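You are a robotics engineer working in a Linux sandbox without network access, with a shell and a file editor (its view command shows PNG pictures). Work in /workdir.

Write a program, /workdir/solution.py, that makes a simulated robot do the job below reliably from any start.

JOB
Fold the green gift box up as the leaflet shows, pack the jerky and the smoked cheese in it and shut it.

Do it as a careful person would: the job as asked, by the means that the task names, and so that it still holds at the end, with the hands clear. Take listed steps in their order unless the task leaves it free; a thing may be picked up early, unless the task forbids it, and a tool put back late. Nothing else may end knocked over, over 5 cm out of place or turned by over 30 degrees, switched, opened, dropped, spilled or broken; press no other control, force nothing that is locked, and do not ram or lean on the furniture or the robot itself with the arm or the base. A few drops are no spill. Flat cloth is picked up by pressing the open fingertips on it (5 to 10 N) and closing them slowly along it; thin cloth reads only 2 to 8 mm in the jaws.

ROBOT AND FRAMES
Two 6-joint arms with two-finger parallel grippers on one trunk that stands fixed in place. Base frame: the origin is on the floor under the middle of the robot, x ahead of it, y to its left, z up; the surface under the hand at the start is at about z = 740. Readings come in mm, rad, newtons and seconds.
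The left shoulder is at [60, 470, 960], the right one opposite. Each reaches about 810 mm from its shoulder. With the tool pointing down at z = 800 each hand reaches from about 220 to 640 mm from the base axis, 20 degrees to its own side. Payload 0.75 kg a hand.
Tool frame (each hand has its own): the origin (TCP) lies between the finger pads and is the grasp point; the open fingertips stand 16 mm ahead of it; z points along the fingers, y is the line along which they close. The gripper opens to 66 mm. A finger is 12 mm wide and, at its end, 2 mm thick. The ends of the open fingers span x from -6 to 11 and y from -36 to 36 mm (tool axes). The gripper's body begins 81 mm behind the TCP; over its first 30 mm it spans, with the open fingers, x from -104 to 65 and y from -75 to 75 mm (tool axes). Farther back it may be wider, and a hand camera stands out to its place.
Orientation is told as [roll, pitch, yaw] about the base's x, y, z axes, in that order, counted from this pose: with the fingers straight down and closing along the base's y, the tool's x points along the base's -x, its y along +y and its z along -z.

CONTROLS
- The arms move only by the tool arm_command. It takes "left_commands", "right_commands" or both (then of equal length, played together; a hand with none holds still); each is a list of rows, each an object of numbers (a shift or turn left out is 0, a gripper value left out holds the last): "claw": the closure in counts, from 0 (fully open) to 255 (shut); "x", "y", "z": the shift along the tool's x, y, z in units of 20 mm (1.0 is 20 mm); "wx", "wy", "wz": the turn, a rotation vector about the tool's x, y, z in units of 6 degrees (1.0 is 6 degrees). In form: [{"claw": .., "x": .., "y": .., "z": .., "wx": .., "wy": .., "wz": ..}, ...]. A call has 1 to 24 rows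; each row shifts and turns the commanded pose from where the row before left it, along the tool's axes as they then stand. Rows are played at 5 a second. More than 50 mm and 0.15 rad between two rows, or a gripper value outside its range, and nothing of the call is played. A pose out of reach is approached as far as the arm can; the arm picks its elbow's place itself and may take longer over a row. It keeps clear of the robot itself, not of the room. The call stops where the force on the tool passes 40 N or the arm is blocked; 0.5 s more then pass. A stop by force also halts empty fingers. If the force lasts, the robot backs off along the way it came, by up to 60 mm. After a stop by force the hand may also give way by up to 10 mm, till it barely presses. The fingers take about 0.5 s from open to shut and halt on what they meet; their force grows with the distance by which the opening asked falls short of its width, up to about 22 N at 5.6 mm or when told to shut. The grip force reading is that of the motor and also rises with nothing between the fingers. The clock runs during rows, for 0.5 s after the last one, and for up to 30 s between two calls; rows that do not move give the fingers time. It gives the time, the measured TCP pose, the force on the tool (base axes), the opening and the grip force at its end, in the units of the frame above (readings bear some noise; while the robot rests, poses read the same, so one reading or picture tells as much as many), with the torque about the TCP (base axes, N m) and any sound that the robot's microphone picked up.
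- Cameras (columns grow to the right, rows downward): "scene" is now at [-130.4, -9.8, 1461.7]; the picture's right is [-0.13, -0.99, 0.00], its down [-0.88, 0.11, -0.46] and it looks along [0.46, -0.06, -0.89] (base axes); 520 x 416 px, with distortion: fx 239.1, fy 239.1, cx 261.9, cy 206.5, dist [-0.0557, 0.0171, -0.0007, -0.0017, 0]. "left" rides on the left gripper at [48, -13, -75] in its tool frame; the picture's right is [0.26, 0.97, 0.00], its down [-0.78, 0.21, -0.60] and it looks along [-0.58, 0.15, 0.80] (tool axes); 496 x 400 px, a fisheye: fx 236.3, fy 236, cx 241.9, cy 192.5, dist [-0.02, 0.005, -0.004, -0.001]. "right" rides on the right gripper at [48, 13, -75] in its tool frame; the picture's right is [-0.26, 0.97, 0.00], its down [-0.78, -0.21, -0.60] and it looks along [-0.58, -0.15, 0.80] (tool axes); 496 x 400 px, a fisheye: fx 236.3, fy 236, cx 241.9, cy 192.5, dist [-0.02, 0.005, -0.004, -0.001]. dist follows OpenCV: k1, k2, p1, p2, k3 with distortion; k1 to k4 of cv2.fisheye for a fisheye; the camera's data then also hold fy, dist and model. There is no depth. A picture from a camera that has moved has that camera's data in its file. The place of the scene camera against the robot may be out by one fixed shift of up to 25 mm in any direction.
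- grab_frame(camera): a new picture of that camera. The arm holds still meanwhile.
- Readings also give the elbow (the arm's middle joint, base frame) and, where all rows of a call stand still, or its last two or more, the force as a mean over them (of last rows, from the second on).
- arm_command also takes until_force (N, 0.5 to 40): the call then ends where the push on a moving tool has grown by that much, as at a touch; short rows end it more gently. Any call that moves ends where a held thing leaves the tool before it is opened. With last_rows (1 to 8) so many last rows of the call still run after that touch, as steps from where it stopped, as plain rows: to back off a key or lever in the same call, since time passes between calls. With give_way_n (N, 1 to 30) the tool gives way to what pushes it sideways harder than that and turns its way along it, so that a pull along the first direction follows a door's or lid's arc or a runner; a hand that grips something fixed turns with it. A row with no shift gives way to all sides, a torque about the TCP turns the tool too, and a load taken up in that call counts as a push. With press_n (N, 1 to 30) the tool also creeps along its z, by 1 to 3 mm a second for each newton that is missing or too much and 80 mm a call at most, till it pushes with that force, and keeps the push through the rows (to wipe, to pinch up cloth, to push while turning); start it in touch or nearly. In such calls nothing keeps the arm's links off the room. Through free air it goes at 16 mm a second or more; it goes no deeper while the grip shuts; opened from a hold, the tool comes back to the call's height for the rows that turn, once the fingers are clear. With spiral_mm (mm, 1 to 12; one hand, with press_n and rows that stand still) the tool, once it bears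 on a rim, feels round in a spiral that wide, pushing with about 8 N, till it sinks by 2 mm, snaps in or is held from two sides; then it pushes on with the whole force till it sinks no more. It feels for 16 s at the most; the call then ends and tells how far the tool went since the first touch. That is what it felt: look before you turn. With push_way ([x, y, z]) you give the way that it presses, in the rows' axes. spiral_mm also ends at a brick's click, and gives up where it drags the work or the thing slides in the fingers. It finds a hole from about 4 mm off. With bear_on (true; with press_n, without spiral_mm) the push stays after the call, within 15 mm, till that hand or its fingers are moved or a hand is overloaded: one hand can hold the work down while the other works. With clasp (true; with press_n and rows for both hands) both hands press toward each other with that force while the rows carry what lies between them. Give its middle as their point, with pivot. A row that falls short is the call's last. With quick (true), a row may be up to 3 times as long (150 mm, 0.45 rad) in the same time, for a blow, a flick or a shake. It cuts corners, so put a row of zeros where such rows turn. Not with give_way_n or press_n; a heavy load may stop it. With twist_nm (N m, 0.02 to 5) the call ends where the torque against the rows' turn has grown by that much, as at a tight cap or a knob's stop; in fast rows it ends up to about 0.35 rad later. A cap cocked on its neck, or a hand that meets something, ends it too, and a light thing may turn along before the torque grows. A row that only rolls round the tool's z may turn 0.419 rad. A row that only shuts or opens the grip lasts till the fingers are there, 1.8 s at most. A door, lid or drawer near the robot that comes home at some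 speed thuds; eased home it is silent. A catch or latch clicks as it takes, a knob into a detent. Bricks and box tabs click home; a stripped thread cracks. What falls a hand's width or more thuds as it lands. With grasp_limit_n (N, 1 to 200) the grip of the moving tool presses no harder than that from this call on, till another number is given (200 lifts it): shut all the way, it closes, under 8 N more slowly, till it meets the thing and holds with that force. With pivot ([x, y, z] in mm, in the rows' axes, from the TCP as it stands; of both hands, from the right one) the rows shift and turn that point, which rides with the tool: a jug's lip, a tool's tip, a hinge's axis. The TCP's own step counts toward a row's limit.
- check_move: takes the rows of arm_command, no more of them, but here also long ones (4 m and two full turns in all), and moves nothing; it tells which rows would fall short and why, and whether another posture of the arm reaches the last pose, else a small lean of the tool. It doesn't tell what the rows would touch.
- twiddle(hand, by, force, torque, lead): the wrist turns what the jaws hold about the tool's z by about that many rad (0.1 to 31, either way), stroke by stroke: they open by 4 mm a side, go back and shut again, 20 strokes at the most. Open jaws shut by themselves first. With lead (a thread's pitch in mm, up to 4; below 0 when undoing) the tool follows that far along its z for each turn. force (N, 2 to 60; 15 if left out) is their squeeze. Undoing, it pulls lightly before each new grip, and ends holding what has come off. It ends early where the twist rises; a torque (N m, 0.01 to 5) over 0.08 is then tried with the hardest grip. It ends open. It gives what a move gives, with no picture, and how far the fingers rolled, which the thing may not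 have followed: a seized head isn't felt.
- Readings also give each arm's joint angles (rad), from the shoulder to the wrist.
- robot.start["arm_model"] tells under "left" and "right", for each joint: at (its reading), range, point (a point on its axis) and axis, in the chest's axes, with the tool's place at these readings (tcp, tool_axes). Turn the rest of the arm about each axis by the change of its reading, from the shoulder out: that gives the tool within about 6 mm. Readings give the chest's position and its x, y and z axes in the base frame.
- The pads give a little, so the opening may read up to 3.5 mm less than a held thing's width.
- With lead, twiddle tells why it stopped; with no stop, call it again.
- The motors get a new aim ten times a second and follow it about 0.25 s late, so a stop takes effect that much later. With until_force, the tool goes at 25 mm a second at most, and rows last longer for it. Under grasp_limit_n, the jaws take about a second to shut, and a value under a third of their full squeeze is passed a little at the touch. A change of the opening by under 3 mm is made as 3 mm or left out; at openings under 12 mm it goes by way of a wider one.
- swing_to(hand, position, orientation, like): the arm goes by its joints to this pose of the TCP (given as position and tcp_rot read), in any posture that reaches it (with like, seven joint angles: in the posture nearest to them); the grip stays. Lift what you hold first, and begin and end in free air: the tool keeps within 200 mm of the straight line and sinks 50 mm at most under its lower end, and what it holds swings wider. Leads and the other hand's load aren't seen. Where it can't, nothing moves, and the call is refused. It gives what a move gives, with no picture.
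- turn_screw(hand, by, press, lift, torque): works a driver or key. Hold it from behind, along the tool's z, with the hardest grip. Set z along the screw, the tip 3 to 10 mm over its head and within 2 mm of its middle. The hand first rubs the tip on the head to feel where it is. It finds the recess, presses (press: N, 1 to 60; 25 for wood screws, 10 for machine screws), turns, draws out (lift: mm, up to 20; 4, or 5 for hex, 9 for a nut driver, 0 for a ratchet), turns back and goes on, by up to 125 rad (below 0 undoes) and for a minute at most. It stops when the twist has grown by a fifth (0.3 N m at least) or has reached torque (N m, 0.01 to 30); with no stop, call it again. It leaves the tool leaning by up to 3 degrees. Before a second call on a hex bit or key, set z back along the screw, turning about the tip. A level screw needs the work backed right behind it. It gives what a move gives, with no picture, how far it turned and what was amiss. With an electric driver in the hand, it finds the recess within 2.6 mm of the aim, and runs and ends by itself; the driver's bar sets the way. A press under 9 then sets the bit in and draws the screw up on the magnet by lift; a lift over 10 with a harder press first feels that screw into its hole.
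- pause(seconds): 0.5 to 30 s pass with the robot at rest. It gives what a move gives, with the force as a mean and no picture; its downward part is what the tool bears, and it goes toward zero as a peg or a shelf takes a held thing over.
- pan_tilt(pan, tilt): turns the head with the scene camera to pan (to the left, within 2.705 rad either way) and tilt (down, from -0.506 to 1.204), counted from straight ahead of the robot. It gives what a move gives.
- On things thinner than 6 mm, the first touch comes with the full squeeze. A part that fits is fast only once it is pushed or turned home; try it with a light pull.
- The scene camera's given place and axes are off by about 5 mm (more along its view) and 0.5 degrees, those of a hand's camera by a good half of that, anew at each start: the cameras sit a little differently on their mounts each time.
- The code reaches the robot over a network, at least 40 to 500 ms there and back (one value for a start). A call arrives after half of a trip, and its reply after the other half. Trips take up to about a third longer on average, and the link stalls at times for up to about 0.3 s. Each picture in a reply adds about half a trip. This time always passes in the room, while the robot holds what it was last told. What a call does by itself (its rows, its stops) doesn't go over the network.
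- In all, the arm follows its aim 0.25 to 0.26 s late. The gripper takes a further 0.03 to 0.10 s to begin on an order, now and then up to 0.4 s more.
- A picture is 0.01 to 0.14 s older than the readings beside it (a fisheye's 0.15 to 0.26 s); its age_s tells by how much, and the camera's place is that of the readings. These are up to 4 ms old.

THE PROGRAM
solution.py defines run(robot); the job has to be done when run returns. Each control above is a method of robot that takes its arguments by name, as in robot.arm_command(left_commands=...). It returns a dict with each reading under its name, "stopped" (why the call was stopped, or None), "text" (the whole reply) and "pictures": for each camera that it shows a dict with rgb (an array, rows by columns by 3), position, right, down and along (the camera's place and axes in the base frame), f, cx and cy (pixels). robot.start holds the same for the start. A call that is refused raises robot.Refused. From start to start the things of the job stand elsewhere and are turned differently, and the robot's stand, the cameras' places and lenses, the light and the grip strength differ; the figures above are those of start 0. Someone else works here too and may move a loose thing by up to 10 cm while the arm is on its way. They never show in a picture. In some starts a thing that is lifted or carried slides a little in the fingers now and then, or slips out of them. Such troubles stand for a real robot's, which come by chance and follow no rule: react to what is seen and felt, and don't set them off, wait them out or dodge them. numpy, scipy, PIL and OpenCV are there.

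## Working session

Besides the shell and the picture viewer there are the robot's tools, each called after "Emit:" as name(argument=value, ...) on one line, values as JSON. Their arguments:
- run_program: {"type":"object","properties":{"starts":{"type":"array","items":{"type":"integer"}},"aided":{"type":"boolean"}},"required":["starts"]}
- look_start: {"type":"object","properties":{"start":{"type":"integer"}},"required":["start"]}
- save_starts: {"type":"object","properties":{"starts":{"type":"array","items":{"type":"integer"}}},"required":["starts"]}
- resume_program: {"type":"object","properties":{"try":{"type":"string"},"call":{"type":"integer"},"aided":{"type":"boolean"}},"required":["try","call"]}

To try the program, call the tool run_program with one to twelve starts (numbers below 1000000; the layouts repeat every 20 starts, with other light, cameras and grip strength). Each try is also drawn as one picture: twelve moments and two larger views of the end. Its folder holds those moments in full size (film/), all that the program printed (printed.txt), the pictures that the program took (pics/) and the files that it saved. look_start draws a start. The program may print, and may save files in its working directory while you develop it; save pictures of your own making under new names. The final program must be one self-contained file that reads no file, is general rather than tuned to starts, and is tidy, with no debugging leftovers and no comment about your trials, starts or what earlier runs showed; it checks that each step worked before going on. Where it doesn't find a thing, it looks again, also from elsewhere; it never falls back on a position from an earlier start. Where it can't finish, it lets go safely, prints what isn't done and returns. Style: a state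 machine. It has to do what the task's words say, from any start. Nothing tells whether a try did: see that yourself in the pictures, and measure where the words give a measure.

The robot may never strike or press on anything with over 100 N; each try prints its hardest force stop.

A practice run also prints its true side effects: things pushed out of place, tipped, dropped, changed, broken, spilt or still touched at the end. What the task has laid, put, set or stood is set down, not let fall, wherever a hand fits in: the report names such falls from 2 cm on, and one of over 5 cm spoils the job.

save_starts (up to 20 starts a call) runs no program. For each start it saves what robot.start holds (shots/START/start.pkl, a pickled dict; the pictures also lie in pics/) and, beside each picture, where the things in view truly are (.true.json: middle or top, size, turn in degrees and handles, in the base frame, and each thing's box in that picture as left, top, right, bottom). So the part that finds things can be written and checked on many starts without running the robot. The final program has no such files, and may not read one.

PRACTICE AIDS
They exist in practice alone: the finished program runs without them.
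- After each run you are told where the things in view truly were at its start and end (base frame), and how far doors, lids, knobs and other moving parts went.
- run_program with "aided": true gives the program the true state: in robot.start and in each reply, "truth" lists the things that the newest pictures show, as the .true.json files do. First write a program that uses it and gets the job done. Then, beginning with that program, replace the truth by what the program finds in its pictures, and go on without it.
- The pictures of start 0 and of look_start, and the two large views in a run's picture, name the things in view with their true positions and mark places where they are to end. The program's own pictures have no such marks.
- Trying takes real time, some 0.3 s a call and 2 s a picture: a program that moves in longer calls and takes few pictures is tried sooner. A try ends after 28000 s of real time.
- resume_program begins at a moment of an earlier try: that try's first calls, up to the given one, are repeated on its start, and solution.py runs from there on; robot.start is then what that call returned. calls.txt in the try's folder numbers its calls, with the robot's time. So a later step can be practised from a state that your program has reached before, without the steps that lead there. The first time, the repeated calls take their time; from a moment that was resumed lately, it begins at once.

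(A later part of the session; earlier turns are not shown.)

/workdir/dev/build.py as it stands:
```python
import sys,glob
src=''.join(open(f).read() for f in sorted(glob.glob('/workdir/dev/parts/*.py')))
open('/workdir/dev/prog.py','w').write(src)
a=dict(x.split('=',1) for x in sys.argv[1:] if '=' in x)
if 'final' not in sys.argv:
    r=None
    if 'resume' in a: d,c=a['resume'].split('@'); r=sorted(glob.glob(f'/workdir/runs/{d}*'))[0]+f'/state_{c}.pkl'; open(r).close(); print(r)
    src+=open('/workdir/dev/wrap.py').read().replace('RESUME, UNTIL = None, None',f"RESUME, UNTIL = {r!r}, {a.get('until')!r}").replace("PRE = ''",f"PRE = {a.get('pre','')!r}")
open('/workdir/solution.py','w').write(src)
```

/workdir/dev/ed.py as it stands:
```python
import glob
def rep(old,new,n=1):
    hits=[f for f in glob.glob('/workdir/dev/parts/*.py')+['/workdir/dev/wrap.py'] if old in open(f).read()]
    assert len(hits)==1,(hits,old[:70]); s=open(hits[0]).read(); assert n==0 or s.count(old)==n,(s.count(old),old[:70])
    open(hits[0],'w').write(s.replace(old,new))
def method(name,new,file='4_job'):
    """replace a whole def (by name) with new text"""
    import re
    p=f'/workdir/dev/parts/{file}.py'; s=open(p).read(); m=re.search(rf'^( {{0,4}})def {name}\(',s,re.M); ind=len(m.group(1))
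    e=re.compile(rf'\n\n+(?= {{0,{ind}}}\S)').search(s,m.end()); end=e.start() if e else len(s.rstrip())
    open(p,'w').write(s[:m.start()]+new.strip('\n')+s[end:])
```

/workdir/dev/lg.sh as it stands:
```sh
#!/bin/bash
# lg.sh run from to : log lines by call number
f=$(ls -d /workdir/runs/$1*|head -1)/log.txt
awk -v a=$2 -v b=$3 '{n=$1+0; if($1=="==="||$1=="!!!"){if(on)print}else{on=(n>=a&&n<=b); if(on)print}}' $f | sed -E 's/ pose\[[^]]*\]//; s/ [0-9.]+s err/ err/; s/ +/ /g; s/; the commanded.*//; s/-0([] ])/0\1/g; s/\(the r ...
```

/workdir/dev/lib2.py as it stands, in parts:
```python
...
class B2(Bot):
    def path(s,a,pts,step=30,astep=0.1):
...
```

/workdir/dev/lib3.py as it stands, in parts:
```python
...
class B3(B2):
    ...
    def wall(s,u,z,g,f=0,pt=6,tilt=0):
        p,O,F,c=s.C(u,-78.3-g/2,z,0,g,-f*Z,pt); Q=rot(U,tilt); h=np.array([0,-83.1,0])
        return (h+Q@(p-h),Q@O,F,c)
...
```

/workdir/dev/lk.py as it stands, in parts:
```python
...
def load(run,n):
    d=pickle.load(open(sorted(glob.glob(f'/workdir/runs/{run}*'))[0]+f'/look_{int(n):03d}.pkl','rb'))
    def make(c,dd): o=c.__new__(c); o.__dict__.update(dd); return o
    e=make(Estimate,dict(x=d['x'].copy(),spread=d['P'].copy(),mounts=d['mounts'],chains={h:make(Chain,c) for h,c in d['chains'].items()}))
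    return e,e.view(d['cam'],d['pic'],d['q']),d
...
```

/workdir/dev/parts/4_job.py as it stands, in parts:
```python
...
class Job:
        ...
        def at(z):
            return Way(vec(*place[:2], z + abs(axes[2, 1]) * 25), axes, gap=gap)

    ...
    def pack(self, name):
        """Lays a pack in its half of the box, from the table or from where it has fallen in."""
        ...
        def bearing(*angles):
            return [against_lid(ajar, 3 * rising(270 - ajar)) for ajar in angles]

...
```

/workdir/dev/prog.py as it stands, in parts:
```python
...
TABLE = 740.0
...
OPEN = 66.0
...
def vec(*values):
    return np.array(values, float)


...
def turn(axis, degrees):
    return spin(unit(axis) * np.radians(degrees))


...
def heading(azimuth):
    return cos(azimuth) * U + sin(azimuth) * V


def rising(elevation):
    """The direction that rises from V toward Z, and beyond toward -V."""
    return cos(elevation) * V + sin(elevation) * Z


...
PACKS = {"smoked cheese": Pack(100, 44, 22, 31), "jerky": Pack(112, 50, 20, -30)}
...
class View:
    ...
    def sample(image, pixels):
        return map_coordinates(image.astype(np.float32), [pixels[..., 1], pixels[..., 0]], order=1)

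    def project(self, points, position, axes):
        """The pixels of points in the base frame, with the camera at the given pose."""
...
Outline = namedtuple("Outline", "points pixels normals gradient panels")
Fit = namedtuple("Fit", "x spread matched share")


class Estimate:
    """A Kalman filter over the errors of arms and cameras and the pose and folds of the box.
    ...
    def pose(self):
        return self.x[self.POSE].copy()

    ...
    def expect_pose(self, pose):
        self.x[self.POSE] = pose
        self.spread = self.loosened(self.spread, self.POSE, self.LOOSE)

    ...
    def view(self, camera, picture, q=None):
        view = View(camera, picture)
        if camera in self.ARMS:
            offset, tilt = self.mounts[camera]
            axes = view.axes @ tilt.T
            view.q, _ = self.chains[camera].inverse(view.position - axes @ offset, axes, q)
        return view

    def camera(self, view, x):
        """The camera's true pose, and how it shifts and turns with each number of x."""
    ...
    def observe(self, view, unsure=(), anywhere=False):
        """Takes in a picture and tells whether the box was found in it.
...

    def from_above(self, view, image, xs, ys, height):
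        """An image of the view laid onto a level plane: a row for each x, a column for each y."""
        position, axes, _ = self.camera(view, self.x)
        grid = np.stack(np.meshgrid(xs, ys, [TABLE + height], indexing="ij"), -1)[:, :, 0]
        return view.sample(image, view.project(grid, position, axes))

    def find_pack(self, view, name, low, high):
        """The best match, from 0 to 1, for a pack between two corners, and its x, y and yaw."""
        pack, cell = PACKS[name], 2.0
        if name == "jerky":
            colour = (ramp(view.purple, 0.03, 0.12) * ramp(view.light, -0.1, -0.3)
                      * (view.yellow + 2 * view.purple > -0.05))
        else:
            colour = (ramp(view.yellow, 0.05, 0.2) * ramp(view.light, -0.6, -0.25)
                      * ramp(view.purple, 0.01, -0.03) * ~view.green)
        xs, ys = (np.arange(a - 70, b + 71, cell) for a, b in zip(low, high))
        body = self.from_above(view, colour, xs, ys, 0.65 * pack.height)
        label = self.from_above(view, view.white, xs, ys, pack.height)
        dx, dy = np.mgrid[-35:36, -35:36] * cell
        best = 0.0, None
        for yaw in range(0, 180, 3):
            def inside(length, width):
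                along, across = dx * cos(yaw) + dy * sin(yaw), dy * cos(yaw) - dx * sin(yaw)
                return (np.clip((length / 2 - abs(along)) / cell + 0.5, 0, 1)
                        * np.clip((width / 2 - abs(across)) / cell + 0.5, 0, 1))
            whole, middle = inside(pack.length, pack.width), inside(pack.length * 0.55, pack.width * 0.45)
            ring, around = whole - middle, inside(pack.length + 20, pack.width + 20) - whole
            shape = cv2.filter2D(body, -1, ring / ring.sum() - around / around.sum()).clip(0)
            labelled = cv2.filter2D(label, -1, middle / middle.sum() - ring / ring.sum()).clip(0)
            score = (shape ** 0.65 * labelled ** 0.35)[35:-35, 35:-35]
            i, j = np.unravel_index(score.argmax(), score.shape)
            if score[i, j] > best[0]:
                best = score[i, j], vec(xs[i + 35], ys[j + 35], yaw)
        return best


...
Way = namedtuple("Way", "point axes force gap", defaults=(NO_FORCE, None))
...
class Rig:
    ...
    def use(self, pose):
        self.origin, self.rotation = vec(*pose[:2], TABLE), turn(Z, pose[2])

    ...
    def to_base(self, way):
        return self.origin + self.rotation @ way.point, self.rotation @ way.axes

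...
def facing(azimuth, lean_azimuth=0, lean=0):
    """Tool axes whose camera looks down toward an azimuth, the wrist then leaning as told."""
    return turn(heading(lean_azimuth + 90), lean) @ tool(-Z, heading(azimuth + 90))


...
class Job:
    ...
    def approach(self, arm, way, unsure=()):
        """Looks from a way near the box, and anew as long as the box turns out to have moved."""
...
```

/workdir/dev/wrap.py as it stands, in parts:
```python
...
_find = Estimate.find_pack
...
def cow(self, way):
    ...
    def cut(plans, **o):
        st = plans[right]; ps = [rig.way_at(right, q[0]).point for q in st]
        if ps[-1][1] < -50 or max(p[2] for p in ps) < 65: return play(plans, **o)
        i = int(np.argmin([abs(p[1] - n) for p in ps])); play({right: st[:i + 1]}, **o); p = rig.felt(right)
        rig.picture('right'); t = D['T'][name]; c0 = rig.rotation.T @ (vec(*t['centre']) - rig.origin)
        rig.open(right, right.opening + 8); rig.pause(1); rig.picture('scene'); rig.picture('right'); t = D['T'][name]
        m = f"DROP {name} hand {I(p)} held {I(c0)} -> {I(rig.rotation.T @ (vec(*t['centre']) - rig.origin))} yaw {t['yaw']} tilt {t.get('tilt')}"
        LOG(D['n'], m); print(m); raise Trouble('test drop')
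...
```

```bash
cd /workdir/dev; cp -r parts parts_B0; python3 - <<'E'
from ed import *
rep('''    def from_above(self, view, image, xs, ys, height):
        """An image of the view laid onto a level plane: a row for each x, a column for each y."""
        position, axes, _ = self.camera(view, self.x)
        grid = np.stack(np.meshgrid(xs, ys, [TABLE + height], indexing="ij"), -1)[:, :, 0]
        return view.sample(image, view.project(grid, position, axes))

    def find_pack(self, view, name, low, high):
        """The best match, from 0 to 1, for a pack between two corners, and its x, y and yaw."""
''','''    def from_above(self, view, image, xs, ys, height, plane=TABLE_TOP):
        """An image of the view laid out at a height over a plane: a row for each x, a column for each y."""
        position, axes, _ = self.camera(view, self.x)
        grid = np.stack(np.meshgrid(xs, ys, [height], indexing="ij"), -1)[:, :, 0]
        return view.sample(image, view.project(plane.origin + grid @ plane.axes.T, position, axes))

    def find_pack(self, view, name, low, high, plane=TABLE_TOP):
        """The best match, from 0 to 1, for a pack between two corners of a plane, and its x, y and yaw."""
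''')
rep("xs, ys, 0.65 * pack.height)","xs, ys, 0.65 * pack.height, plane)")
rep("xs, ys, pack.height)","xs, ys, pack.height, plane)")
rep('''                best = score[i, j], vec(xs[i + 35], ys[j + 35], yaw)
''','''                middle = plane.origin + plane.axes @ vec(xs[i + 35], ys[j + 35], pack.height / 2)
                best = score[i, j], vec(*middle[:2], bearing(plane.axes @ heading(yaw)))
''')
rep('''def rising(elevation):''','''def bearing(direction):
    return np.degrees(np.arctan2(direction[1], direction[0]))


def rising(elevation):''')
rep('''Fit = namedtuple("Fit", "x spread matched share")
''','''Fit = namedtuple("Fit", "x spread matched share")
Plane = namedtuple("Plane", "origin axes")
TABLE_TOP = Plane(TABLE * Z, np.eye(3))
''')
rep('''def find_pack(self, view, name, low, high):
    s, p = _find(self, view, name, low, high);''','''def find_pack(self, view, name, low, high, *a):
    s, p = _find(self, view, name, low, high, *a);''')
E
grep -n "bearing\|arctan2" parts/*.py
```

```text
parts/1_base.py:73:def bearing(direction):
parts/1_base.py:74:    return np.degrees(np.arctan2(direction[1], direction[0]))
parts/1_base.py:221:        def bearing(point):
parts/1_base.py:222:            return np.arctan2(*(point - self.points[0])[1::-1])
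parts/1_base.py:223:        waist = self.at[0] + (bearing(position) - bearing(self.tcp)) * self.axes[0, 2]
parts/2_vision.py:55:            angle = np.arctan2(radius, z)
parts/2_vision.py:358:                best = score[i, j], vec(*middle[:2], bearing(plane.axes @ heading(yaw)))
parts/4_job.py:323:        rolls = np.degrees(np.arctan2(up, along) - np.arctan2(depth, gaps))
parts/4_job.py:768:            azimuth = np.degrees(np.arctan2(-inward[1], -inward[0])) + swing
parts/4_job.py:1027:        def bearing(*angles):
parts/4_job.py:1038:        rig.go(left, bearing(74, 64, 56), 8)
parts/4_job.py:1039:        rig.go(left, bearing(48, 44), 5)
parts/4_job.py:1042:        rig.go(left, bearing(36), 5, wait=0)
```

```bash
cd /workdir/dev; python3 - <<'E'
from ed import *
rep('''def bearing(direction):
    return np.degrees''','''def azimuth_of(direction):
    return np.degrees''')
rep("vec(*middle[:2], bearing(plane.axes @ heading(yaw)))","vec(*middle[:2], azimuth_of(plane.axes @ heading(yaw)))")
rep('''        def bearing(point):
            return np.arctan2(*(point - self.points[0])[1::-1])
        waist = self.at[0] + (bearing(position) - bearing(self.tcp)) * self.axes[0, 2]
''','''        swing = azimuth_of(position - self.points[0]) - azimuth_of(self.tcp - self.points[0])
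        waist = self.at[0] + np.radians(swing) * self.axes[0, 2]
''')
rep("azimuth = np.degrees(np.arctan2(-inward[1], -inward[0])) + swing","azimuth = azimuth_of(-inward) + swing")
E
cd ..; python3 dev/build.py; cat > dev/t3.py <<'E'
import sys; sys.path.insert(0,'/workdir/dev')
from lk import *
for a in sys.argv[1:]:
    r,n=a.split('@'); e,v,d=load(r,n); e.expect_pose(e.pose); e.observe(v,d['unsure']); m=e.pose; R=turn(Z,m[2]); o=vec(*m[:2],TABLE)
    for name in PACKS:
        t=d['T'].get(name); tb=d['T']['green gift box']; off=m[:2]-tb['centre'][:2]
        def show(s,p): return f"{s:.2f}"+(f" e{p[:2]-t['centre'][:2]-off} {(p[2]-t['yaw']+90)%180-90:.0f}" if p is not None and s>0.15 else '')
        out=[show(*e.find_pack(v,name,m[:2]-70,m[:2]+70))]
        for tilt in (25,33,40):
            out.append(show(*e.find_pack(v,name,(-60,0),(60,60),Plane(o+R@vec(0,-74,56.5),R@turn(U,-tilt)))))
        print(a,name[:5],'true',(R.T@(vec(*t['centre'])-o+vec(*off,0))).round(),t.get('tilt'),' | '.join(out))
E
python3 dev/t3.py 077_start62@{492,521,550,568,617,631,645,659,673,715}; grep -l . runs/07[356]*/log.txt | while read f; do grep -H "PACK right jerky" $f | tail -1; done
```

```text
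077_start62@492 smoke true [ 236. -150.   11.] 0 0.00 | 0.00 | 0.00 | 0.00
077_start62@492 jerky true [ -33. -145.   10.] 0 0.00 | 0.00 | 0.00 | 0.00
077_start62@521 smoke true [ 236. -151.   11.] 0 0.00 | 0.00 | 0.00 | 0.00
077_start62@521 jerky true [ -35. -140.   10.] 0 0.00 | 0.00 | 0.00 | 0.00
077_start62@550 smoke true [ 236. -150.   11.] 0 0.02 | 0.00 | 0.00 | 0.00
077_start62@550 jerky true [-29. -22.  39.] 29 0.37 e[-3. 14.] 1 | 0.56 e[-1.  -4.3] 1 | 0.55 e[-1.  -4.6] 1 | 0.48 e[ -3.  -11.9] 5
077_start62@568 smoke true [ 237. -146.   11.] 0 0.01 | 0.00 | 0.00 | 0.00
077_start62@568 jerky true [-31.  -0.  13.] 0 0.73 e[-1.  4.] -1 | 0.52 e[  0.9 -15.3] 2 | 0.51 e[  0.9 -18.1] 5 | 0.51 e[  0.9 -26.1] 6
077_start62@617 smoke true [ 31. -37.  42.] 37 0.40 e[15. 21.] 34 | 0.52 e[-1.2 -8.9] 4 | 0.64 e[0.9 0.7] 1 | 0.56 e[ 2.8 -8.6] -3
077_start62@617 jerky true [-31.  -0.  13.] 0 0.73 e[-1.  6.] -1 | 0.53 e[  0.9 -15.3] 2 | 0.52 e[  0.9 -18.1] 5 | 0.53 e[  0.9 -24.6] 6
077_start62@631 smoke true [ 29. -41.  43.] 39 0.42 e[12. 20.] 32 | 0.52 e[-1.2 -8.1] 4 | 0.64 e[1.  0.1] 1 | 0.62 e[ 0.9 -4.2] -3
077_start62@631 jerky true [-31.  -1.  13.] 0 0.68 e[-1.  4.] 1 | 0.50 e[  2.6 -14.7] 6 | 0.48 e[  0.6 -17.5] 6 | 0.49 e[  0.5 -20.9] 6
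077_start62@645 smoke true [ 28. -40.  43.] 39 0.43 e[13. 14.] 28 | 0.54 e[-0.3 -9.1] 4 | 0.66 e[ 0.1 -2.6] 0 | 0.64 e[ 1.9 -5.4] -4
077_start62@645 jerky true [-30.   0.  13.] 0 0.65 e[0. 2.] 3 | 0.48 e[  3.  -15.7] 6 | 0.46 e[  0.9 -18.4] 6 | 0.43 e[  0.4 -24.8] 10
077_start62@659 smoke true [ 27. -39.  42.] 38 0.44 e[13. 14.] 27 | 0.55 e[-2. -8.] 3 | 0.69 e[ 0.7 -1.8] 0 | 0.63 e[ 2.2 -6.3] -4
077_start62@659 jerky true [-30.   1.  13.] 0 0.64 e[0. 2.] 2 | 0.47 e[  2.6 -16.7] 5 | 0.46 e[  0.3 -19.3] 6 | 0.41 e[ -0.1 -22.6] 10
077_start62@673 smoke true [ 27. -39.  42.] 37 0.43 e[12. 14.] 23 | 0.57 e[-2.7 -8.7] 4 | 0.69 e[ 0.4 -0.9] 0 | 0.61 e[ 1.8 -5.6] -4
077_start62@673 jerky true [-29.   1.  13.] 0 0.62 e[1. 3.] 1 | 0.44 e[  1.2 -16.7] 6 | 0.44 e[  0.8 -19.5] 9 | 0.39 e[ -1.7 -22.6] 10
077_start62@715 smoke true [ 27. -32.  40.] 34 0.45 e[13. 14.] 23 | 0.62 e[ -3.  -10.2] 4 | 0.64 e[2.1 7. ] -3 | 0.58 e[3.6 3.9] -3
077_start62@715 jerky true [-28.   3.  13.] 0 0.60 e[-1.  2.] 0 | 0.43 e[ -3.6 -30.9] 2 | 0.43 e[ -1.9 -21.2] 5 | 0.35 e[ -5.8 -42.7] 6
runs/075_start62/log.txt:528 PACK right jerky 0.76 [336.8   6.3  90. ] err[4.8 8.3] 1
runs/076_start62/log.txt:597 PACK right jerky 0.76 [338.6  10.5  90. ] err[4.6 9.5] 1
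```

```bash
cd /workdir; L=$(for f in runs/0{69,70,71,72,74,75,76}_*/log.txt; do r=$(basename $(dirname $f)); awk -v r=$r '/PACK right smoked/{n=$1;s=NR} /PACK right jerky/{if($1==n && NR==s+1 && $5>0.2) print r"@"$1}' $f; done 2>/dev/null); echo $L | wc -w; sed -i 's/for tilt in (25,33,40)/for tilt in (33,)/' dev/t3.py; echo $L | xargs -n 6 -P 6 python3 dev/t3.py | grep -v " 0\.0. | 0\.0" | cut -c1-140
```

```text
22
075_start62@528 smoke true [31. -0. 14.] 0 0.79 e[1. 6.] 0 | 0.61 e[ -4.7 -34.3] -7
075_start62@528 jerky true [-31.   5.  13.] 0 0.76 e[-1.  5.] 1 | 0.56 e[  1.2 -25.1] 5
076_start62@544 jerky true [-29.   5.  13.] 0 0.74 e[-1.  3.] 1 | 0.55 e[  1.  -23.2] 5
076_start62@547 jerky true [-29.   5.  13.] 0 0.74 e[-1.  3.] 1 | 0.55 e[  1.  -23.2] 5
076_start62@597 smoke true [ 31. -16.  14.] 0 0.79 e[3. 8.] 1 | 0.55 e[ -7.  -33.6] -9
076_start62@597 jerky true [-29.   4.  13.] 0 0.76 e[-1.  6.] 1 | 0.55 e[  1.  -27.3] 5
071_start60@549 smoke true [34.  6. 14.] 0 0.80 e[2. 6.] 0 | 0.62 e[ -3.9 -35.3] -7
071_start60@549 jerky true [-27.   4.  13.] 0 0.74 e[-1.  4.] -1 | 0.56 e[  1.1 -22.3] 3
071_start61@502 smoke true [29.  3. 14.] 0 0.82 e[1. 7.] 0 | 0.61 e[ -4.8 -34. ] -7
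071_start61@502 jerky true [-33.   5.  13.] 0 0.81 e[-1.  5.] 0 | 0.59 e[  1.1 -26.8] 4
071_start62@524 smoke true [30.  2. 14.] 0 0.81 e[2. 6.] 0 | 0.61 e[ -3.8 -32.9] -7
071_start62@524 jerky true [-31.   7.  13.] 0 0.77 e[-1.  5.] 0 | 0.57 e[  1.2 -27.1] 0
071_start63@584 smoke true [30.  8. 14.] 0 0.78 e[2. 6.] 0 | 0.62 e[ -3.9 -34. ] -7
071_start63@584 jerky true [-33.   7.  13.] 0 0.81 e[-1.  5.] 0 | 0.59 e[  1.1 -28.7] 4
071_start65@520 smoke true [30.  7. 14.] 0 0.76 e[2. 7.] -2 | 0.61 e[ -3.7 -32.8] -9
071_start65@520 jerky true [-33.   4.  13.] 0 0.80 e[-1.  6.] -1 | 0.57 e[  1.3 -27.6] 3
071_start66@547 smoke true [30.  6. 14.] 0 0.75 e[2. 8.] 0 | 0.58 e[ -4.  -32.1] -7
071_start66@547 jerky true [-31.   5.  13.] 0 0.87 e[-1.  5.] 0 | 0.59 e[  3.  -38.3] 7
072_start60@553 smoke true [35.  7. 14.] 0 0.81 e[1. 5.] 0 | 0.61 e[ -4.9 -36.3] -7
072_start60@553 jerky true [-26.   5.  13.] 0 0.76 e[-2.  5.] 0 | 0.57 e[  0.1 -26.7] 0
074_start60@559 smoke true [34.  6. 14.] 0 0.80 e[2. 6.] 0 | 0.62 e[ -3.9 -33.6] -7
074_start60@559 jerky true [-28.  -3.  13.] 0 0.73 e[-2.  5.] -1 | 0.52 e[  0.1 -15.4] 3
074_start60@574 smoke true [35.  7. 14.] 0 0.81 e[1. 5.] 0 | 0.62 e[ -4.9 -36.3] -7
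074_start60@574 jerky true [-27.   0.  13.] 0 0.78 e[-1.  4.] -1 | 0.55 e[  1.1 -28.4] 3
074_start60@577 smoke true [35.  7. 14.] 0 0.81 e[1. 5.] 0 | 0.61 e[ -4.9 -36.3] -7
074_start60@577 jerky true [-27.   0.  13.] 0 0.77 e[-1.  4.] -1 | 0.55 e[  1.1 -21.7] 3
075_start62@484 jerky true [-30.   5.  13.] 0 0.76 e[0. 3.] 0 | 0.56 e[  2.2 -26.8] 4
075_start62@487 jerky true [-30.   5.  13.] 0 0.76 e[0. 5.] 0 | 0.56 e[  2.2 -26.8] 4
071_start70@553 smoke true [31.  3. 14.] 0 0.78 e[1. 7.] 0 | 0.58 e[ -4.7 -33.9] -7
071_start70@553 jerky true [-33.   4.  13.] 0 0.83 e[-1.  4.] 0 | 0.58 e[  3.3 -41. ] 4
071_start71@560 smoke true [27.  2. 14.] 0 0.78 e[3. 8.] 0 | 0.60 e[ -3.2 -31.6] -8
071_start71@560 jerky true [-32.   3.  13.] 0 0.84 e[0. 5.] 0 | 0.59 e[  1.8 -29.4] 3
071_start73@500 smoke true [29.  5. 14.] 0 0.79 e[1. 7.] -1 | 0.61 e[ -2.8 -32.5] -8
071_start73@500 jerky true [-31.   7.  13.] 0 0.84 e[-1.  7.] -1 | 0.61 e[  1.2 -28.8] 3
071_start74@533 smoke true [34.  6. 14.] 0 0.79 e[2. 8.] -1 | 0.61 e[ -3.6 -35. ] -7
071_start74@533 jerky true [-31.   5.  13.] 0 0.86 e[-1.  7.] -1 | 0.60 e[  3.4 -38.7] 3
071_start77@530 smoke true [27.  5. 14.] 0 0.80 e[1. 7.] 0 | 0.60 e[ -5.  -31.1] -11
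071_start77@530 jerky true [-32.   6.  13.] 0 0.86 e[0. 4.] 0 | 0.57 e[  2. -36.] 4
071_start78@500 smoke true [30.  5. 14.] 0 0.79 e[2. 7.] -1 | 0.62 e[ -3.7 -34.2] -8
071_start78@500 jerky true [-32.   3.  13.] 0 0.86 e[0. 7.] 0 | 0.61 e[  2.3 -31.6] 4
```

```bash
cd /workdir/dev; python3 - <<'E'
from ed import *
method('look_inside','''
    def look_inside(self):
        """Looks into the open box and tells where each pack is in it, on the floor or leaning on the front wall."""
        rig = self.rig
        rig.use(self.box.pose)
        self.approach(self.right, Way(vec(0, -115, 130), facing(90, -90, -5), gap=OPEN), ["back"])
        view, middle, inside = rig.last_view, self.box.pose[:2], {}
        slope = Plane(*rig.to_base(Way(vec(0, -74, 56.5), turn(U, -33))))
        for name in PACKS:
            score, place = max(self.box.find_pack(view, name, middle - 70, middle + 70),
                               self.box.find_pack(view, name, (-60, 0), (60, 60), slope), key=lambda found: found[0])
            if score > 0.2:
                inside[name] = place
        return inside
''')
E
cd ..; python3 dev/build.py resume=071_start62@460 until=shut_lid pre="job.first=('pack','jerky');job.TRIES=9;DROPS['jerky']=[-45,-65];DROPS['smoked cheese']=[-40,-60]"; awk 'length>120' dev/prog.py
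```

```text
/workdir/runs/071_start62/state_460.pkl
```

Emit:
resume_program(try="071_start62", call=460, aided=true)

```text
start 62: the program ran to its end; ended at 1391 s after 668 calls; force stops 0; side effects: none; picture: runs/078_start62/film.png
truly, at the start (base frame, mm): green gift box middle [382.0, 94.0, 741.0], turned 20.0 degrees; jerky middle [320.0, -180.0, 750.0], turned 87.0 degrees; green gift box inside top [381.0, 96.0, 743.0], turned 20.0 degrees; smoked cheese middle [598.0, -156.0, 751.0], turned 160.0 degrees; green gift box inner wall middle [438.0, -64.0, 741.0], turned to -0.0 degrees (shut 90.0, open 0.0); green gift box left front ear middle [311.0, -45.0, 741.0], turned to -0.0 degrees (shut 90.0, open 0.0); green gift box wall top middle [428.0, -36.0, 741.0], turned to -0.0 degrees (shut 90.0, open 0.0); green gift box back wall middle [345.0, 196.0, 741.0], turned to -0.0 degrees (shut 90.0, open 0.0); green gift box front wall middle [418.0, -8.0, 741.0], turned to -0.0 degrees (shut 90.0, open 0.0); green gift box left side middle [275.0, 56.0, 741.0], turned to -0.0 degrees (shut 90.0, open 0.0); green gift box left back ear middle [239.0, 158.0, 741.0], turned to 0.0 degrees (shut 90.0, open 0.0); green gift box right side middle [488.0, 132.0, 741.0], turned to -0.0 degrees (shut 90.0, open 0.0); green gift box right back ear middle [452.0, 234.0, 741.0], turned to 0.0 degrees (shut 90.0, open 0.0); green gift box lid middle [311.0, 293.0, 741.0], turned to 0.0 degrees (shut 90.0, open 0.0); green gift box left lid wing middle [213.0, 262.0, 741.0], turned to 0.0 degrees (shut 90.0, open 0.0); green gift box right front ear middle [524.0, 31.0, 741.0], turned to -0.0 degrees (shut 90.0, open 0.0)
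truly, at the end (base frame, mm): green gift box middle [363.0, -7.0, 741.0], turned 0.0 degrees; jerky middle [333.0, -42.0, 782.0], turned 90.0 degrees; green gift box inside top [363.0, -6.0, 743.0], turned 0.0 degrees; smoked cheese middle [598.0, -156.0, 751.0], turned 160.0 degrees; green gift box wall top middle [363.0, -86.0, 795.0], turned to 85.1 degrees (shut 90.0, open 0.0); green gift box inner wall middle [363.0, -82.0, 769.0], turned to 94.0 degrees (shut 90.0, open 0.0); green gift box front wall middle [363.0, -89.0, 768.0], turned to 89.5 degrees (shut 90.0, open 0.0); green gift box left side middle [276.0, -7.0, 768.0], turned to 89.2 degrees (shut 90.0, open 0.0); green gift box right side middle [450.0, -8.0, 768.0], turned to 89.1 degrees (shut 90.0, open 0.0); green gift box left back ear middle [305.0, 71.0, 768.0], turned to 90.0 degrees (shut 90.0, open 0.0); green gift box right back ear middle [421.0, 71.0, 768.0], turned to 90.0 degrees (shut 90.0, open 0.0); green gift box back wall middle [363.0, 97.0, 755.0], turned to 30.7 degrees (shut 90.0, open 0.0); green gift box lid flap middle [363.0, 250.0, 866.0], turned to 68.5 degrees (shut 90.0, open 0.0); green gift box left lid wing middle [280.0, 179.0, 826.0], turned to 87.4 degrees (shut 90.0, open 0.0); green gift box lid middle [363.0, 186.0, 807.0], turned to -1.0 degrees (shut 90.0, open 0.0); green gift box right lid wing middle [446.0, 179.0, 826.0], turned to 86.8 degrees (shut 90.0, open 0.0)
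truly, parts that move: green gift box inner wall turns from 90 (shut) to 0 (open) degrees: -0 at the start, -0 to 94 on the way, 94 at the end; green gift box left front ear turns from 90 (shut) to 0 (open) degrees: -0 at the start, -0 to 89.6 on the way, 89.6 at the end; green gift box wall top turns from 90 (shut) to 0 (open) degrees: -0 at the start, -0 to 85.2 on the way, 85.1 at the end; green gift box back wall turns from 90 (shut) to 0 (open) degrees: -0 at the start, -0 to 30.8 on the way, 30.7 at the end; green gift box front wall turns from 90 (shut) to 0 (open) degrees: -0 at the start, -0 to 89.5 on the way, 89.5 at the end; green gift box left side turns from 90 (shut) to 0 (open) degrees: -0 at the start, -0 to 89.2 on the way, 89.2 at the end; green gift box left back ear turns from 90 (shut) to 0 (open) degrees: 0 at the start, 0 to 90 on the way, 90 at the end; green gift box right side turns from 90 (shut) to 0 (open) degrees: -0 at the start, -0 to 89.1 on the way, 89.1 at the end
_unique1d(ar, return_index, return_inverse, return_counts,
                    equal_nan=equal_nan, inverse_shape=ar.shape, axis=None,
                    sorted=sorted)
    if not optional_indices and not return_counts and not np.ma.is_masked(ar):
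                                                          ~~~~~~~~~~~~~~~^^^^
    m = getmask(x)
RecursionError: maximum recursion depth exceeded
```

```bash
cd /workdir; grep -n "DROP\|TROUBLE\|===\|PACK" runs/078_start62/log.txt | cut -c1-150; grep -A25 Traceback runs/078_start62/log.txt | cut -c1-150 | head -50
```

```text
1:=== pack ('jerky',) call 460 t=918
4:463 PACK right smoked cheese 0.00 [298.6 -73.3  36. ] err[-299.4   82.7] 56
5:463 PACK right smoked cheese 0.00 [429.1 -57.3 157.5] err[-168.9   98.7] -3
6:463 PACK right jerky 0.00 [298.6 -65.3  51. ] err[-142.4  189.7] -35
7:463 PACK right jerky 0.00 [425.2 -64.6 165.4] err[-15.8 190.4] 79
9:465 PACK scene jerky 0.68 [ 450. -254.   87.] err[9. 1.] 1
11:468 PACK right jerky 0.78 [ 452. -250.   87.] err[11.  5.] 1
3348:=== END 1128 1391.0 F=90 T=85 I=94 B=31 Lid=-1 Fl=68 Rs=89 Rw=87 RFe=90 RBe=90 Ls=89 Lw=87 LFe=90 LBe=90
Traceback (most recent call last):
  File "solution.py", line 2046, in run
    if RESUME: job, state = load(robot, RESUME); job.first = state; exec(PRE); job.run(job.first)
                                                                               ~~~~~~~^^^^^^^^^^^
  File "solution.py", line 925, in run
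    detour = getattr(self, state[0])(*state[1:])
  File "solution.py", line 2040, in g
    try: return f(self, *a)
                ~^^^^^^^^^^
  File "solution.py", line 1793, in pack
    self.carry_over_wall(way)
    ~~~~~~~~~~~~~~~~~~~~^^^^^
  File "solution.py", line 2031, in cow
    try: _cow(self, way)
         ~~~~^^^^^^^^^^^
  File "solution.py", line 1768, in carry_over_wall
    rig.go(right, [on_wall(-70, 20), on_wall(-40, 20), on_wall(-20, 8), on_wall(20, -0.4 * dip), on_wall(40, -dip),
    ~~~~~~^^^^^^^^^^^^^^^^^^^^^^^^^^^^^^^^^^^^^^^^^^^^^^^^^^^^^^^^^^^^^^^^^^^^^^^^^^^^^^^^^^^^^^^^^^^^^^^^^^^^^^^^^
  File "solution.py", line 778, in go
    self.play({arm: self.plan(arm, ways, step, angle, slack)}, **options)
    ~~~~~~~~~^^^^^^^^^^^^^^^^^^^^^^^^^^^^^^^^^^^^^^^^^^^^^^^^^^^^^^^^^^^^
  File "solution.py", line 2027, in cut
    rig.open(right, right.opening + 8); rig.pause(1); rig.picture('scene'); rig.picture('right'); t = D['T'][name]
    ~~~~~~~~^^^^^^^^^^^^^^^^^^^^^^^^^^
```

```bash
cd /workdir/dev; python3 - <<'E'
from ed import *
rep("        i = int(np.argmin([abs(p[1] - n) for p in ps]));","        rig.play = play; i = int(np.argmin([abs(p[1] - n) for p in ps]));")
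E
cd ..; python3 dev/build.py resume=071_start62@460 until=shut_lid pre="job.first=('pack','jerky');job.TRIES=9;DROPS['jerky']=[-65,-45];DROPS['smoked cheese']=[-60,-40]"
```

```text
/workdir/runs/071_start62/state_460.pkl
```

Emit:
resume_program(try="071_start62", call=460, aided=true)

```text
start 62: the program ran to its end; ended at 1324 s after 242 calls; force stops 0; side effects: jerky was let fall 3 cm into its place; smoked cheese was let fall 3 cm into its place; picture: runs/079_start62/film.png
truly, at the start (base frame, mm): green gift box middle [382.0, 94.0, 741.0], turned 20.0 degrees; jerky middle [320.0, -180.0, 750.0], turned 87.0 degrees; green gift box inside top [381.0, 96.0, 743.0], turned 20.0 degrees; smoked cheese middle [598.0, -156.0, 751.0], turned 160.0 degrees; green gift box inner wall middle [438.0, -64.0, 741.0], turned to -0.0 degrees (shut 90.0, open 0.0); green gift box left front ear middle [311.0, -45.0, 741.0], turned to -0.0 degrees (shut 90.0, open 0.0); green gift box wall top middle [428.0, -36.0, 741.0], turned to -0.0 degrees (shut 90.0, open 0.0); green gift box back wall middle [345.0, 196.0, 741.0], turned to -0.0 degrees (shut 90.0, open 0.0); green gift box front wall middle [418.0, -8.0, 741.0], turned to -0.0 degrees (shut 90.0, open 0.0); green gift box left side middle [275.0, 56.0, 741.0], turned to -0.0 degrees (shut 90.0, open 0.0); green gift box left back ear middle [239.0, 158.0, 741.0], turned to 0.0 degrees (shut 90.0, open 0.0); green gift box right side middle [488.0, 132.0, 741.0], turned to -0.0 degrees (shut 90.0, open 0.0); green gift box right back ear middle [452.0, 234.0, 741.0], turned to 0.0 degrees (shut 90.0, open 0.0); green gift box lid middle [311.0, 293.0, 741.0], turned to 0.0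 degrees (shut 90.0, open 0.0); green gift box left lid wing middle [213.0, 262.0, 741.0], turned to 0.0 degrees (shut 90.0, open 0.0); green gift box right front ear middle [524.0, 31.0, 741.0], turned to -0.0 degrees (shut 90.0, open 0.0)
truly, at the end (base frame, mm): green gift box middle [363.0, -10.0, 741.0], turned 0.0 degrees; jerky middle [331.0, -12.0, 753.0], turned 89.0 degrees; green gift box inside top [363.0, -8.0, 743.0], turned 0.0 degrees; smoked cheese middle [420.0, -29.0, 765.0], turned -104.0 degrees; green gift box lid flap middle [362.0, 248.0, 864.0], turned to 68.5 degrees (shut 90.0, open 0.0); breaker points middle [383.0, -463.0, 748.0], turned -90.0 degrees; green gift box left lid wing middle [279.0, 177.0, 825.0], turned to 87.4 degrees (shut 90.0, open 0.0); green gift box wall top middle [363.0, -89.0, 795.0], turned to 85.1 degrees (shut 90.0, open 0.0); condenser middle [458.0, -463.0, 748.0], turned -90.0 degrees; green gift box lid middle [362.0, 184.0, 805.0], turned to -1.1 degrees (shut 90.0, open 0.0); green gift box front wall middle [363.0, -92.0, 768.0], turned to 89.5 degrees (shut 90.0, open 0.0); green gift box inner wall middle [363.0, -85.0, 769.0], turned to 94.1 degrees (shut 90.0, open 0.0); green gift box right lid wing middle [445.0, 177.0, 825.0], turned to 86.8 degrees (shut 90.0, open 0.0); breaker plate middle [409.0, -560.0, 749.0], turned -90.0 degrees; green gift box left side middle [276.0, -10.0, 768.0], turned to 89.0 degrees (shut 90.0, open 0.0); green gift box right side middle [450.0, -10.0, 768.0], turned to 89.1 degrees (shut 90.0, open 0.0)
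truly, parts that move: green gift box inner wall turns from 90 (shut) to 0 (open) degrees: -0 at the start, -0 to 94.1 on the way, 94.1 at the end; green gift box left front ear turns from 90 (shut) to 0 (open) degrees: -0 at the start, -0 to 89.6 on the way, 89.6 at the end; green gift box wall top turns from 90 (shut) to 0 (open) degrees: -0 at the start, -0 to 85.2 on the way, 85.1 at the end; green gift box back wall turns from 90 (shut) to 0 (open) degrees: -0 at the start, -0 to 30.8 on the way, 30.2 at the end; green gift box front wall turns from 90 (shut) to 0 (open) degrees: -0 at the start, -0 to 89.5 on the way, 89.5 at the end; green gift box left side turns from 90 (shut) to 0 (open) degrees: -0 at the start, -0 to 89.2 on the way, 89 at the end; green gift box left back ear turns from 90 (shut) to 0 (open) degrees: 0 at the start, 0 to 90 on the way, 90 at the end; green gift box right side turns from 90 (shut) to 0 (open) degrees: -0 at the start, -0 to 89.1 on the way, 89.1 at the end
DROP jerky hand [-33 -58 70] held [-39 -59 75] -> [-38 -40 43] yaw 90.0 tilt 34
@ 482 pack: test drop
@ 543 pack: the move was stopped: stopped in row 1 (right hand): the held thing left the tool; the commanded pose is now the measured one
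DROP smoked cheese hand [29 -57 71] held [24 -64 79] -> [23 -48 44] yaw -90.0 tilt 41
@ 573 pack: test drop
@ 586 pack: a finger has come down on the smoked cheese
@ 605 pack: the smoked cheese is not to be seen
@ 622 pack: the smoked cheese is not to be seen
@ 639 pack: the smoked cheese is not to be seen
@ 656 pack: the smoked cheese is not to be seen
@ 673 pack: the smoked cheese is not to be seen
@ 690 pack: the smoked cheese is not to be seen
Not done: pack smoked cheese, shut_lid, press_lid
```

```bash
cd /workdir; dev/lg.sh 079_start62 480 606 150 | grep -v "rest:\|let_go\|draw_back"; ls runs/079_start62/look_*|tr '\n' ' ' | sed 's/runs.079_start62.//g'
```

```text
482 DROP jerky hand [-33 -58 70] held [-39 -59 75] -> [-38 -40 43] yaw 90.0 tilt 34
!!! TROUBLE test drop
=== pack ('jerky',) call 489 t=964
490 look:980 r[-3 -116 127] e[-3 -1 -3] F[-8 -9 0] o66 box[-7 -3 1 0 0]
492 LOOK right True n167 s0.93 err[5.9 3.6 0.5] B=29~1/31 Fl=54~1/68 RBe=95~2/90
492 PACK right smoked cheese 0.02 [324.9 -69.4 36. ] err[-273.1 86.6] 56
492 PACK right smoked cheese 0.00 [313.5 -71.9 10.6] err[-284.5 84.1] 31
492 PACK right jerky 0.30 [334.9 -21.4 96. ] err[ 2.9 22.6] 6
492 PACK right jerky 0.53 [337.3 -42.1 90.5] err[5.3 1.9] 1
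493 pick:1639 r[335 -41 68] e[-2 1 1] F[-7 -11 1] o60 box[363 -7 1 0 0]
494 pick:1640 r[336 -40 22] e[-1 2 1] F[1 1 3] o60 box[363 -7 1 0 0]
495 pick:1642 r[335 -41 12] e[-2 2 -1] F[0 0 3] o60 box[363 -7 1 0 0]
496 pick:1645 r[336 -40 8] e[-2 2 1] F[2 2 3] o60 box[363 -7 1 0 0]
497 pick:1646 r[335 -41 6] e[-2 1 -1] F[2 2 2] o46 box[363 -7 1 0 0]
498 pick:1648 r[335 -42 36] e[-3 0 -3] F[0 0 -6] o46 box[363 -8 1 0 0]
499 LOOK scene True n205 s0.82 err[6.2 4.6 0.6] Fl=54~1/68 RBe=95~2/90
500 pack:1791 r[-32 6 38] e[-2 0 -2] F[-8 -15 1] o46 box[-6 -5 1 -1 0]
501 put:1656 r[-32 5 22] e[-2 -1 -3] F[-5 -7 2] o46 box[-6 -5 1 -1 0]
502 put:1657 r[-32 5 5] e[-2 -1 -3] F[-3 -4 6] o46 box[-6 -5 1 -1 0]
503 put:1658 r[-33 6 5] e[-3 0 -3] F[-6 -9 4] o58 box[-5 -4 1 -1 0]
504 put:1659 r[-32 9 92] e[-2 3 0] F[-1 0 -4] o58 box[-5 -4 1 -1 0]
505 look:980 r[3 -117 130] e[3 -2 0] F[9 11 -1] o66 box[-5 -4 1 -1 0]
507 LOOK right True n170 s0.95 err[5.7 3.4 0.6] B=28~1/30 Fl=54~1/68 RBe=95~2/90
507 PACK right smoked cheese 0.02 [329.7 -67.6 39. ] err[-268.3 88.4] 59
507 PACK right smoked cheese 0.00 [338.1 -40.1 56.1] err[-259.9 115.9] 76
507 PACK right jerky 0.75 [337.7 0.4 90. ] err[ 5.7 10.4] 1
507 PACK right jerky 0.53 [340. -35.6 94.2] err[ 8. -25.6] 5
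=== pack ('smoked cheese',) call 507 t=990
508 look:980 r[2 -117 130] e[2 -2 0] F[3 4 -2] o66 box[-6 -3 1 -1 0]
510 LOOK right True n172 s0.93 err[5.6 3.6 0.6] B=28~1/30 Fl=54~1/68 RBe=95~2/90
510 PACK right smoked cheese 0.02 [327.6 -67.4 39. ] err[-270.4 88.6] 59
510 PACK right smoked cheese 0.00 [338.1 -60. 134.6] err[-259.9 96. ] -25
510 PACK right jerky 0.75 [337.6 -1.4 90. ] err[5.6 8.6] 1
510 PACK right jerky 0.52 [339.8 -27. 94.1] err[ 7.8 -17. ] 5
512 PACK scene smoked cheese 0.55 [ 614. -154. 162.] err[16. 2.] 2
513 close_look:1618 r[546 -192 76] e[0 0 1] F[-15 -9 -1] o66 box[364 -7 1 0 0]
515 PACK right smoked cheese 0.72 [ 610. -150. 162.] err[12. 6.] 2
519 close_look:1618 r[544 -189 73] e[0 -1 -2] F[-14 -8 0] o66 box[364 -7 1 0 0]
521 PACK right smoked cheese 0.71 [ 610. -150. 162.] err[12. 6.] 2
522 pull_in:1673 r[547 -159 67] e[-2 3 0] F[9 6 -4] o12 box[364 -7 1 0 0]
523 pull_in:1674 r[571 -144 34] e[-4 2 -2] F[-12 -8 2] o0 box[364 -7 1 0 0]
524 pull_in:1674 r[574 -142 26] e[-1 4 4] F[-5 -3 6] o0 box[364 -7 1 0 0]
525 pull_in:1674 r[574 -142 26] e[-1 4 4] F[-1 0 5] o0 box[364 -7 1 0 0]
526 pull_in:1676 r[516 -181 25] e[1 2 3] F[9 6 -2] o0 box[364 -7 1 0 0]
527 pull_in:1677 r[516 -181 25] e[0 2 3] F[6 5 -3] o0 box[364 -7 1 0 0]
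528 pull_in:1677 r[515 -181 82] e[-1 2 0] F[-2 -1 -5] o0 box[364 -7 1 0 0]
531 PACK scene smoked cheese 0.61 [ 556. -192. 162.] err[15. 1.] 1
534 close_look:1618 r[494 -224 73] e[-1 2 -2] F[-12 -6 0] o66 box[364 -7 1 0 0]
536 PACK right smoked cheese 0.74 [ 554. -188. 162.] err[13. 5.] 1
537 pick:1639 r[553 -187 65] e[-1 1 -2] F[-16 -10 1] o66 box[364 -7 1 0 0]
538 pick:1640 r[553 -188 23] e[-1 0 0] F[0 0 3] o66 box[364 -7 1 0 0]
539 pick:1642 r[553 -187 15] e[-1 1 0] F[4 1 2] o66 box[364 -7 1 0 0]
540 pick:1645 r[553 -187 7] e[-1 1 0] F[2 1 3] o66 box[364 -7 1 0 0]
541 pick:1646 r[551 -188 4] e[-3 0 -3] F[-2 0 3] o44 box[364 -7 1 0 0]
542 pick:1648 r[553 -188 37] e[-1 0 -2] F[-1 1 -6] o44 box[364 -7 1 0 0]
543 set_aside:1726 r[524 -174 41] e[-1 1 2] F[0 0 1] o24 box[364 -7 1 0 0] stopped in row 1 (right hand): the held thing left the tool
!!! TROUBLE the move was stopped: stopped in row 1 (right hand): the held thing left the tool
=== pack ('smoked cheese',) call 551 t=1065
552 look:980 r[-2 -115 129] e[-2 0 -1] F[-8 -9 -1] o66 box[-6 -4 1 -1 0]
554 LOOK right True n169 s0.94 err[5.7 3.3 0.6] B=28~1/30 Fl=54~1/68 RBe=96~2/90
554 PACK right smoked cheese 0.02 [327.7 -65.7 39. ] err[-215.3 128.3] 55
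554 PACK right smoked cheese 0.00 [340.2 -50.2 79.9] err[-202.8 143.8] -84
554 PACK right jerky 0.73 [337.7 0.3 90. ] err[ 5.7 10.3] 1
554 PACK right jerky 0.51 [339.9 -22.3 94.1] err[ 7.9 -12.3] 5
556 PACK scene smoked cheese 0.60 [ 560. -192. 165.] err[17. 2.] 1
557 close_look:1618 r[497 -226 73] e[-1 0 -2] F[-11 -6 2] o66 box[364 -7 1 0 0]
559 PACK right smoked cheese 0.75 [ 556. -190. 165.] err[13. 4.] 1
560 pick:1639 r[555 -190 66] e[-1 0 -1] F[-11 -8 1] o66 box[364 -7 1 0 0]
561 pick:1640 r[557 -189 23] e[1 1 0] F[3 1 4] o66 box[364 -7 1 0 0]
562 pick:1642 r[557 -190 15] e[1 0 0] F[3 1 3] o66 box[364 -7 1 0 0]
563 pick:1645 r[556 -190 6] e[0 0 -1] F[2 1 4] o66 box[364 -7 1 0 0]
564 pick:1646 r[555 -188 5] e[-1 2 -2] F[-5 -3 3] o44 box[364 -7 1 0 0]
565 pick:1648 r[554 -188 35] e[-2 2 -4] F[0 -1 -7] o44 box[364 -7 1 0 0]
566 LOOK scene True n323 s0.85 err[6.7 2.8 0.4] Fl=54~1/68 RBe=96~2/90
567 carry_over_wall:1767 r[30 -166 37] e[-1 -1 -2] F[8 5 -7] o44 box[-7 -3 1 0 0]
568 carry_over_wall:1768 r[29 -57 71] e[-2 1 -1] F[-8 -9 0] o44 box[-7 -3 1 0 0]
570 carry_over_wall:1768 r[31 -57 73] e[0 1 1] F[-8 -10 2] o52 box[-7 -3 1 0 0]
573 DROP smoked cheese hand [29 -57 71] held [24 -64 79] -> [23 -48 44] yaw -90.0 tilt 41
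!!! TROUBLE test drop
=== pack ('smoked cheese',) call 580 t=1110
581 look:980 r[-2 -114 130] e[-2 1 0] F[-8 -8 -1] o64 box[-7 -3 1 0 0]
583 LOOK right True n173 s0.96 err[5.8 3.7 0.6] B=28~1/30 Fl=54~1/68 RBe=97~2/90
583 PACK right smoked cheese 0.38 [413.8 -25.3 129. ] err[19.8 26.7] 39
583 PACK right smoked cheese 0.55 [400.4 -59.3 94.2] err[ 6.4 -7.3] 4
583 PACK right jerky 0.72 [337.8 0.7 90. ] err[ 5.8 10.7] 1
583 PACK right jerky 0.50 [338. -21.9 90.6] err[ 6. -11.9] 2
584 pick:1639 r[400 -60 65] e[-1 -1 -2] F[-9 -10 1] o55 box[364 -7 1 0 0]
585 pick:1640 r[400 -58 27] e[0 2 4] F[0 -1 9] o55 box[364 -7 1 0 0]
586 pick:1642 r[408 -57 26] e[7 2 11] F[-2 -5 12] o53 box[364 -7 1 0 0]
!!! TROUBLE a finger has come down on the smoked cheese
=== pack ('smoked cheese',) call 594 t=1130
595 look:980 r[-1 -116 127] e[-1 -1 -3] F[-9 -9 -1] o65 box[-7 -7 1 -1 0]
597 LOOK right True n170 s0.96 err[5.4 3.6 0.7] B=28~1/30 Fl=54~1/68 RBe=97~2/90
597 PACK right smoked cheese 0.02 [354.4 -68.4 117. ] err[-65.6 -39.4] 41
597 PACK right smoked cheese 0.10 [367.3 -74.4 175.7] err[-52.7 -45.4] -80
597 PACK right jerky 0.73 [336.4 -2.4 90. ] err[5.4 9.6] 1
597 PACK right jerky 0.51 [338.7 -25. 94.3] err[ 7.7 -13. ] 5
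599 PACK scene smoked cheese 0.16 [488. 4. 9.] err[68. 33.] -67
600 search_table:1602 r[318 -279 259] e[-2 1 -1] F[-6 -5 -4] o65 box[363 -10 1 0 0]
602 PACK right smoked cheese 0.06 [710. -40. 30.] err[290. -11.] -46
603 search_table:1602 r[400 -150 260] e[0 0 0] F[-9 -9 -4] o65 box[363 -10 1 0 0]
605 PACK right smoked cheese 0.06 [672. -16. 84.] err[252. 13.] 8
!!! TROUBLE the smoked cheese is not to be seen
look_463.pkl look_465.pkl look_468.pkl look_475.pkl look_478.pkl look_481.pkl look_482.pkl look_492.pkl look_499.pkl look_507.pkl look_510.pkl look_512.pkl look_515.pkl look_518.pkl look_521.pkl look_531.pkl look_533.pkl look_536.pkl look_554.pkl look_556.pkl look_559.pkl look_566.pkl look_569.pkl look_572.pkl look_573.pkl look_583.pkl look_597.pkl look_599.pkl look_602.pkl look_605.pkl look_614.pkl look_616.pkl look_619.pkl look_622.pkl look_631.pkl look_633.pkl look_636.pkl look_639.pkl look_648.pkl look_650.pkl look_653.pkl look_656.pkl look_665.pkl look_667.pkl look_670.pkl look_673.pkl look_682.pkl look_684.pkl look_687.pkl look_690.pkl 
```

```bash
cd /workdir; python3 dev/lk.py 079_start62@{583,597,599,492}
```

```text
079_start62@583 look:982 True [369.8  -3.3   0.6] [89. 86. 94. 28.  2. 54. 90. 86. 90. 97. 90. 86. 90. 92.]
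079_start62@597 look:982 True [368.4  -6.4   0.7] [89. 86. 94. 28.  2. 54. 90. 86. 90. 97. 90. 86. 90. 92.]
079_start62@599 search_table:1598 True [369.6  -7.1   0.4] [88. 86. 94. 27.  2. 54. 90. 86. 90. 98. 90. 86. 89. 92.]
079_start62@492 look:982 True [368.9  -3.4   0.5] [89. 86. 94. 29.  1. 54. 90. 86. 90. 95. 89. 86. 90. 91.]
```

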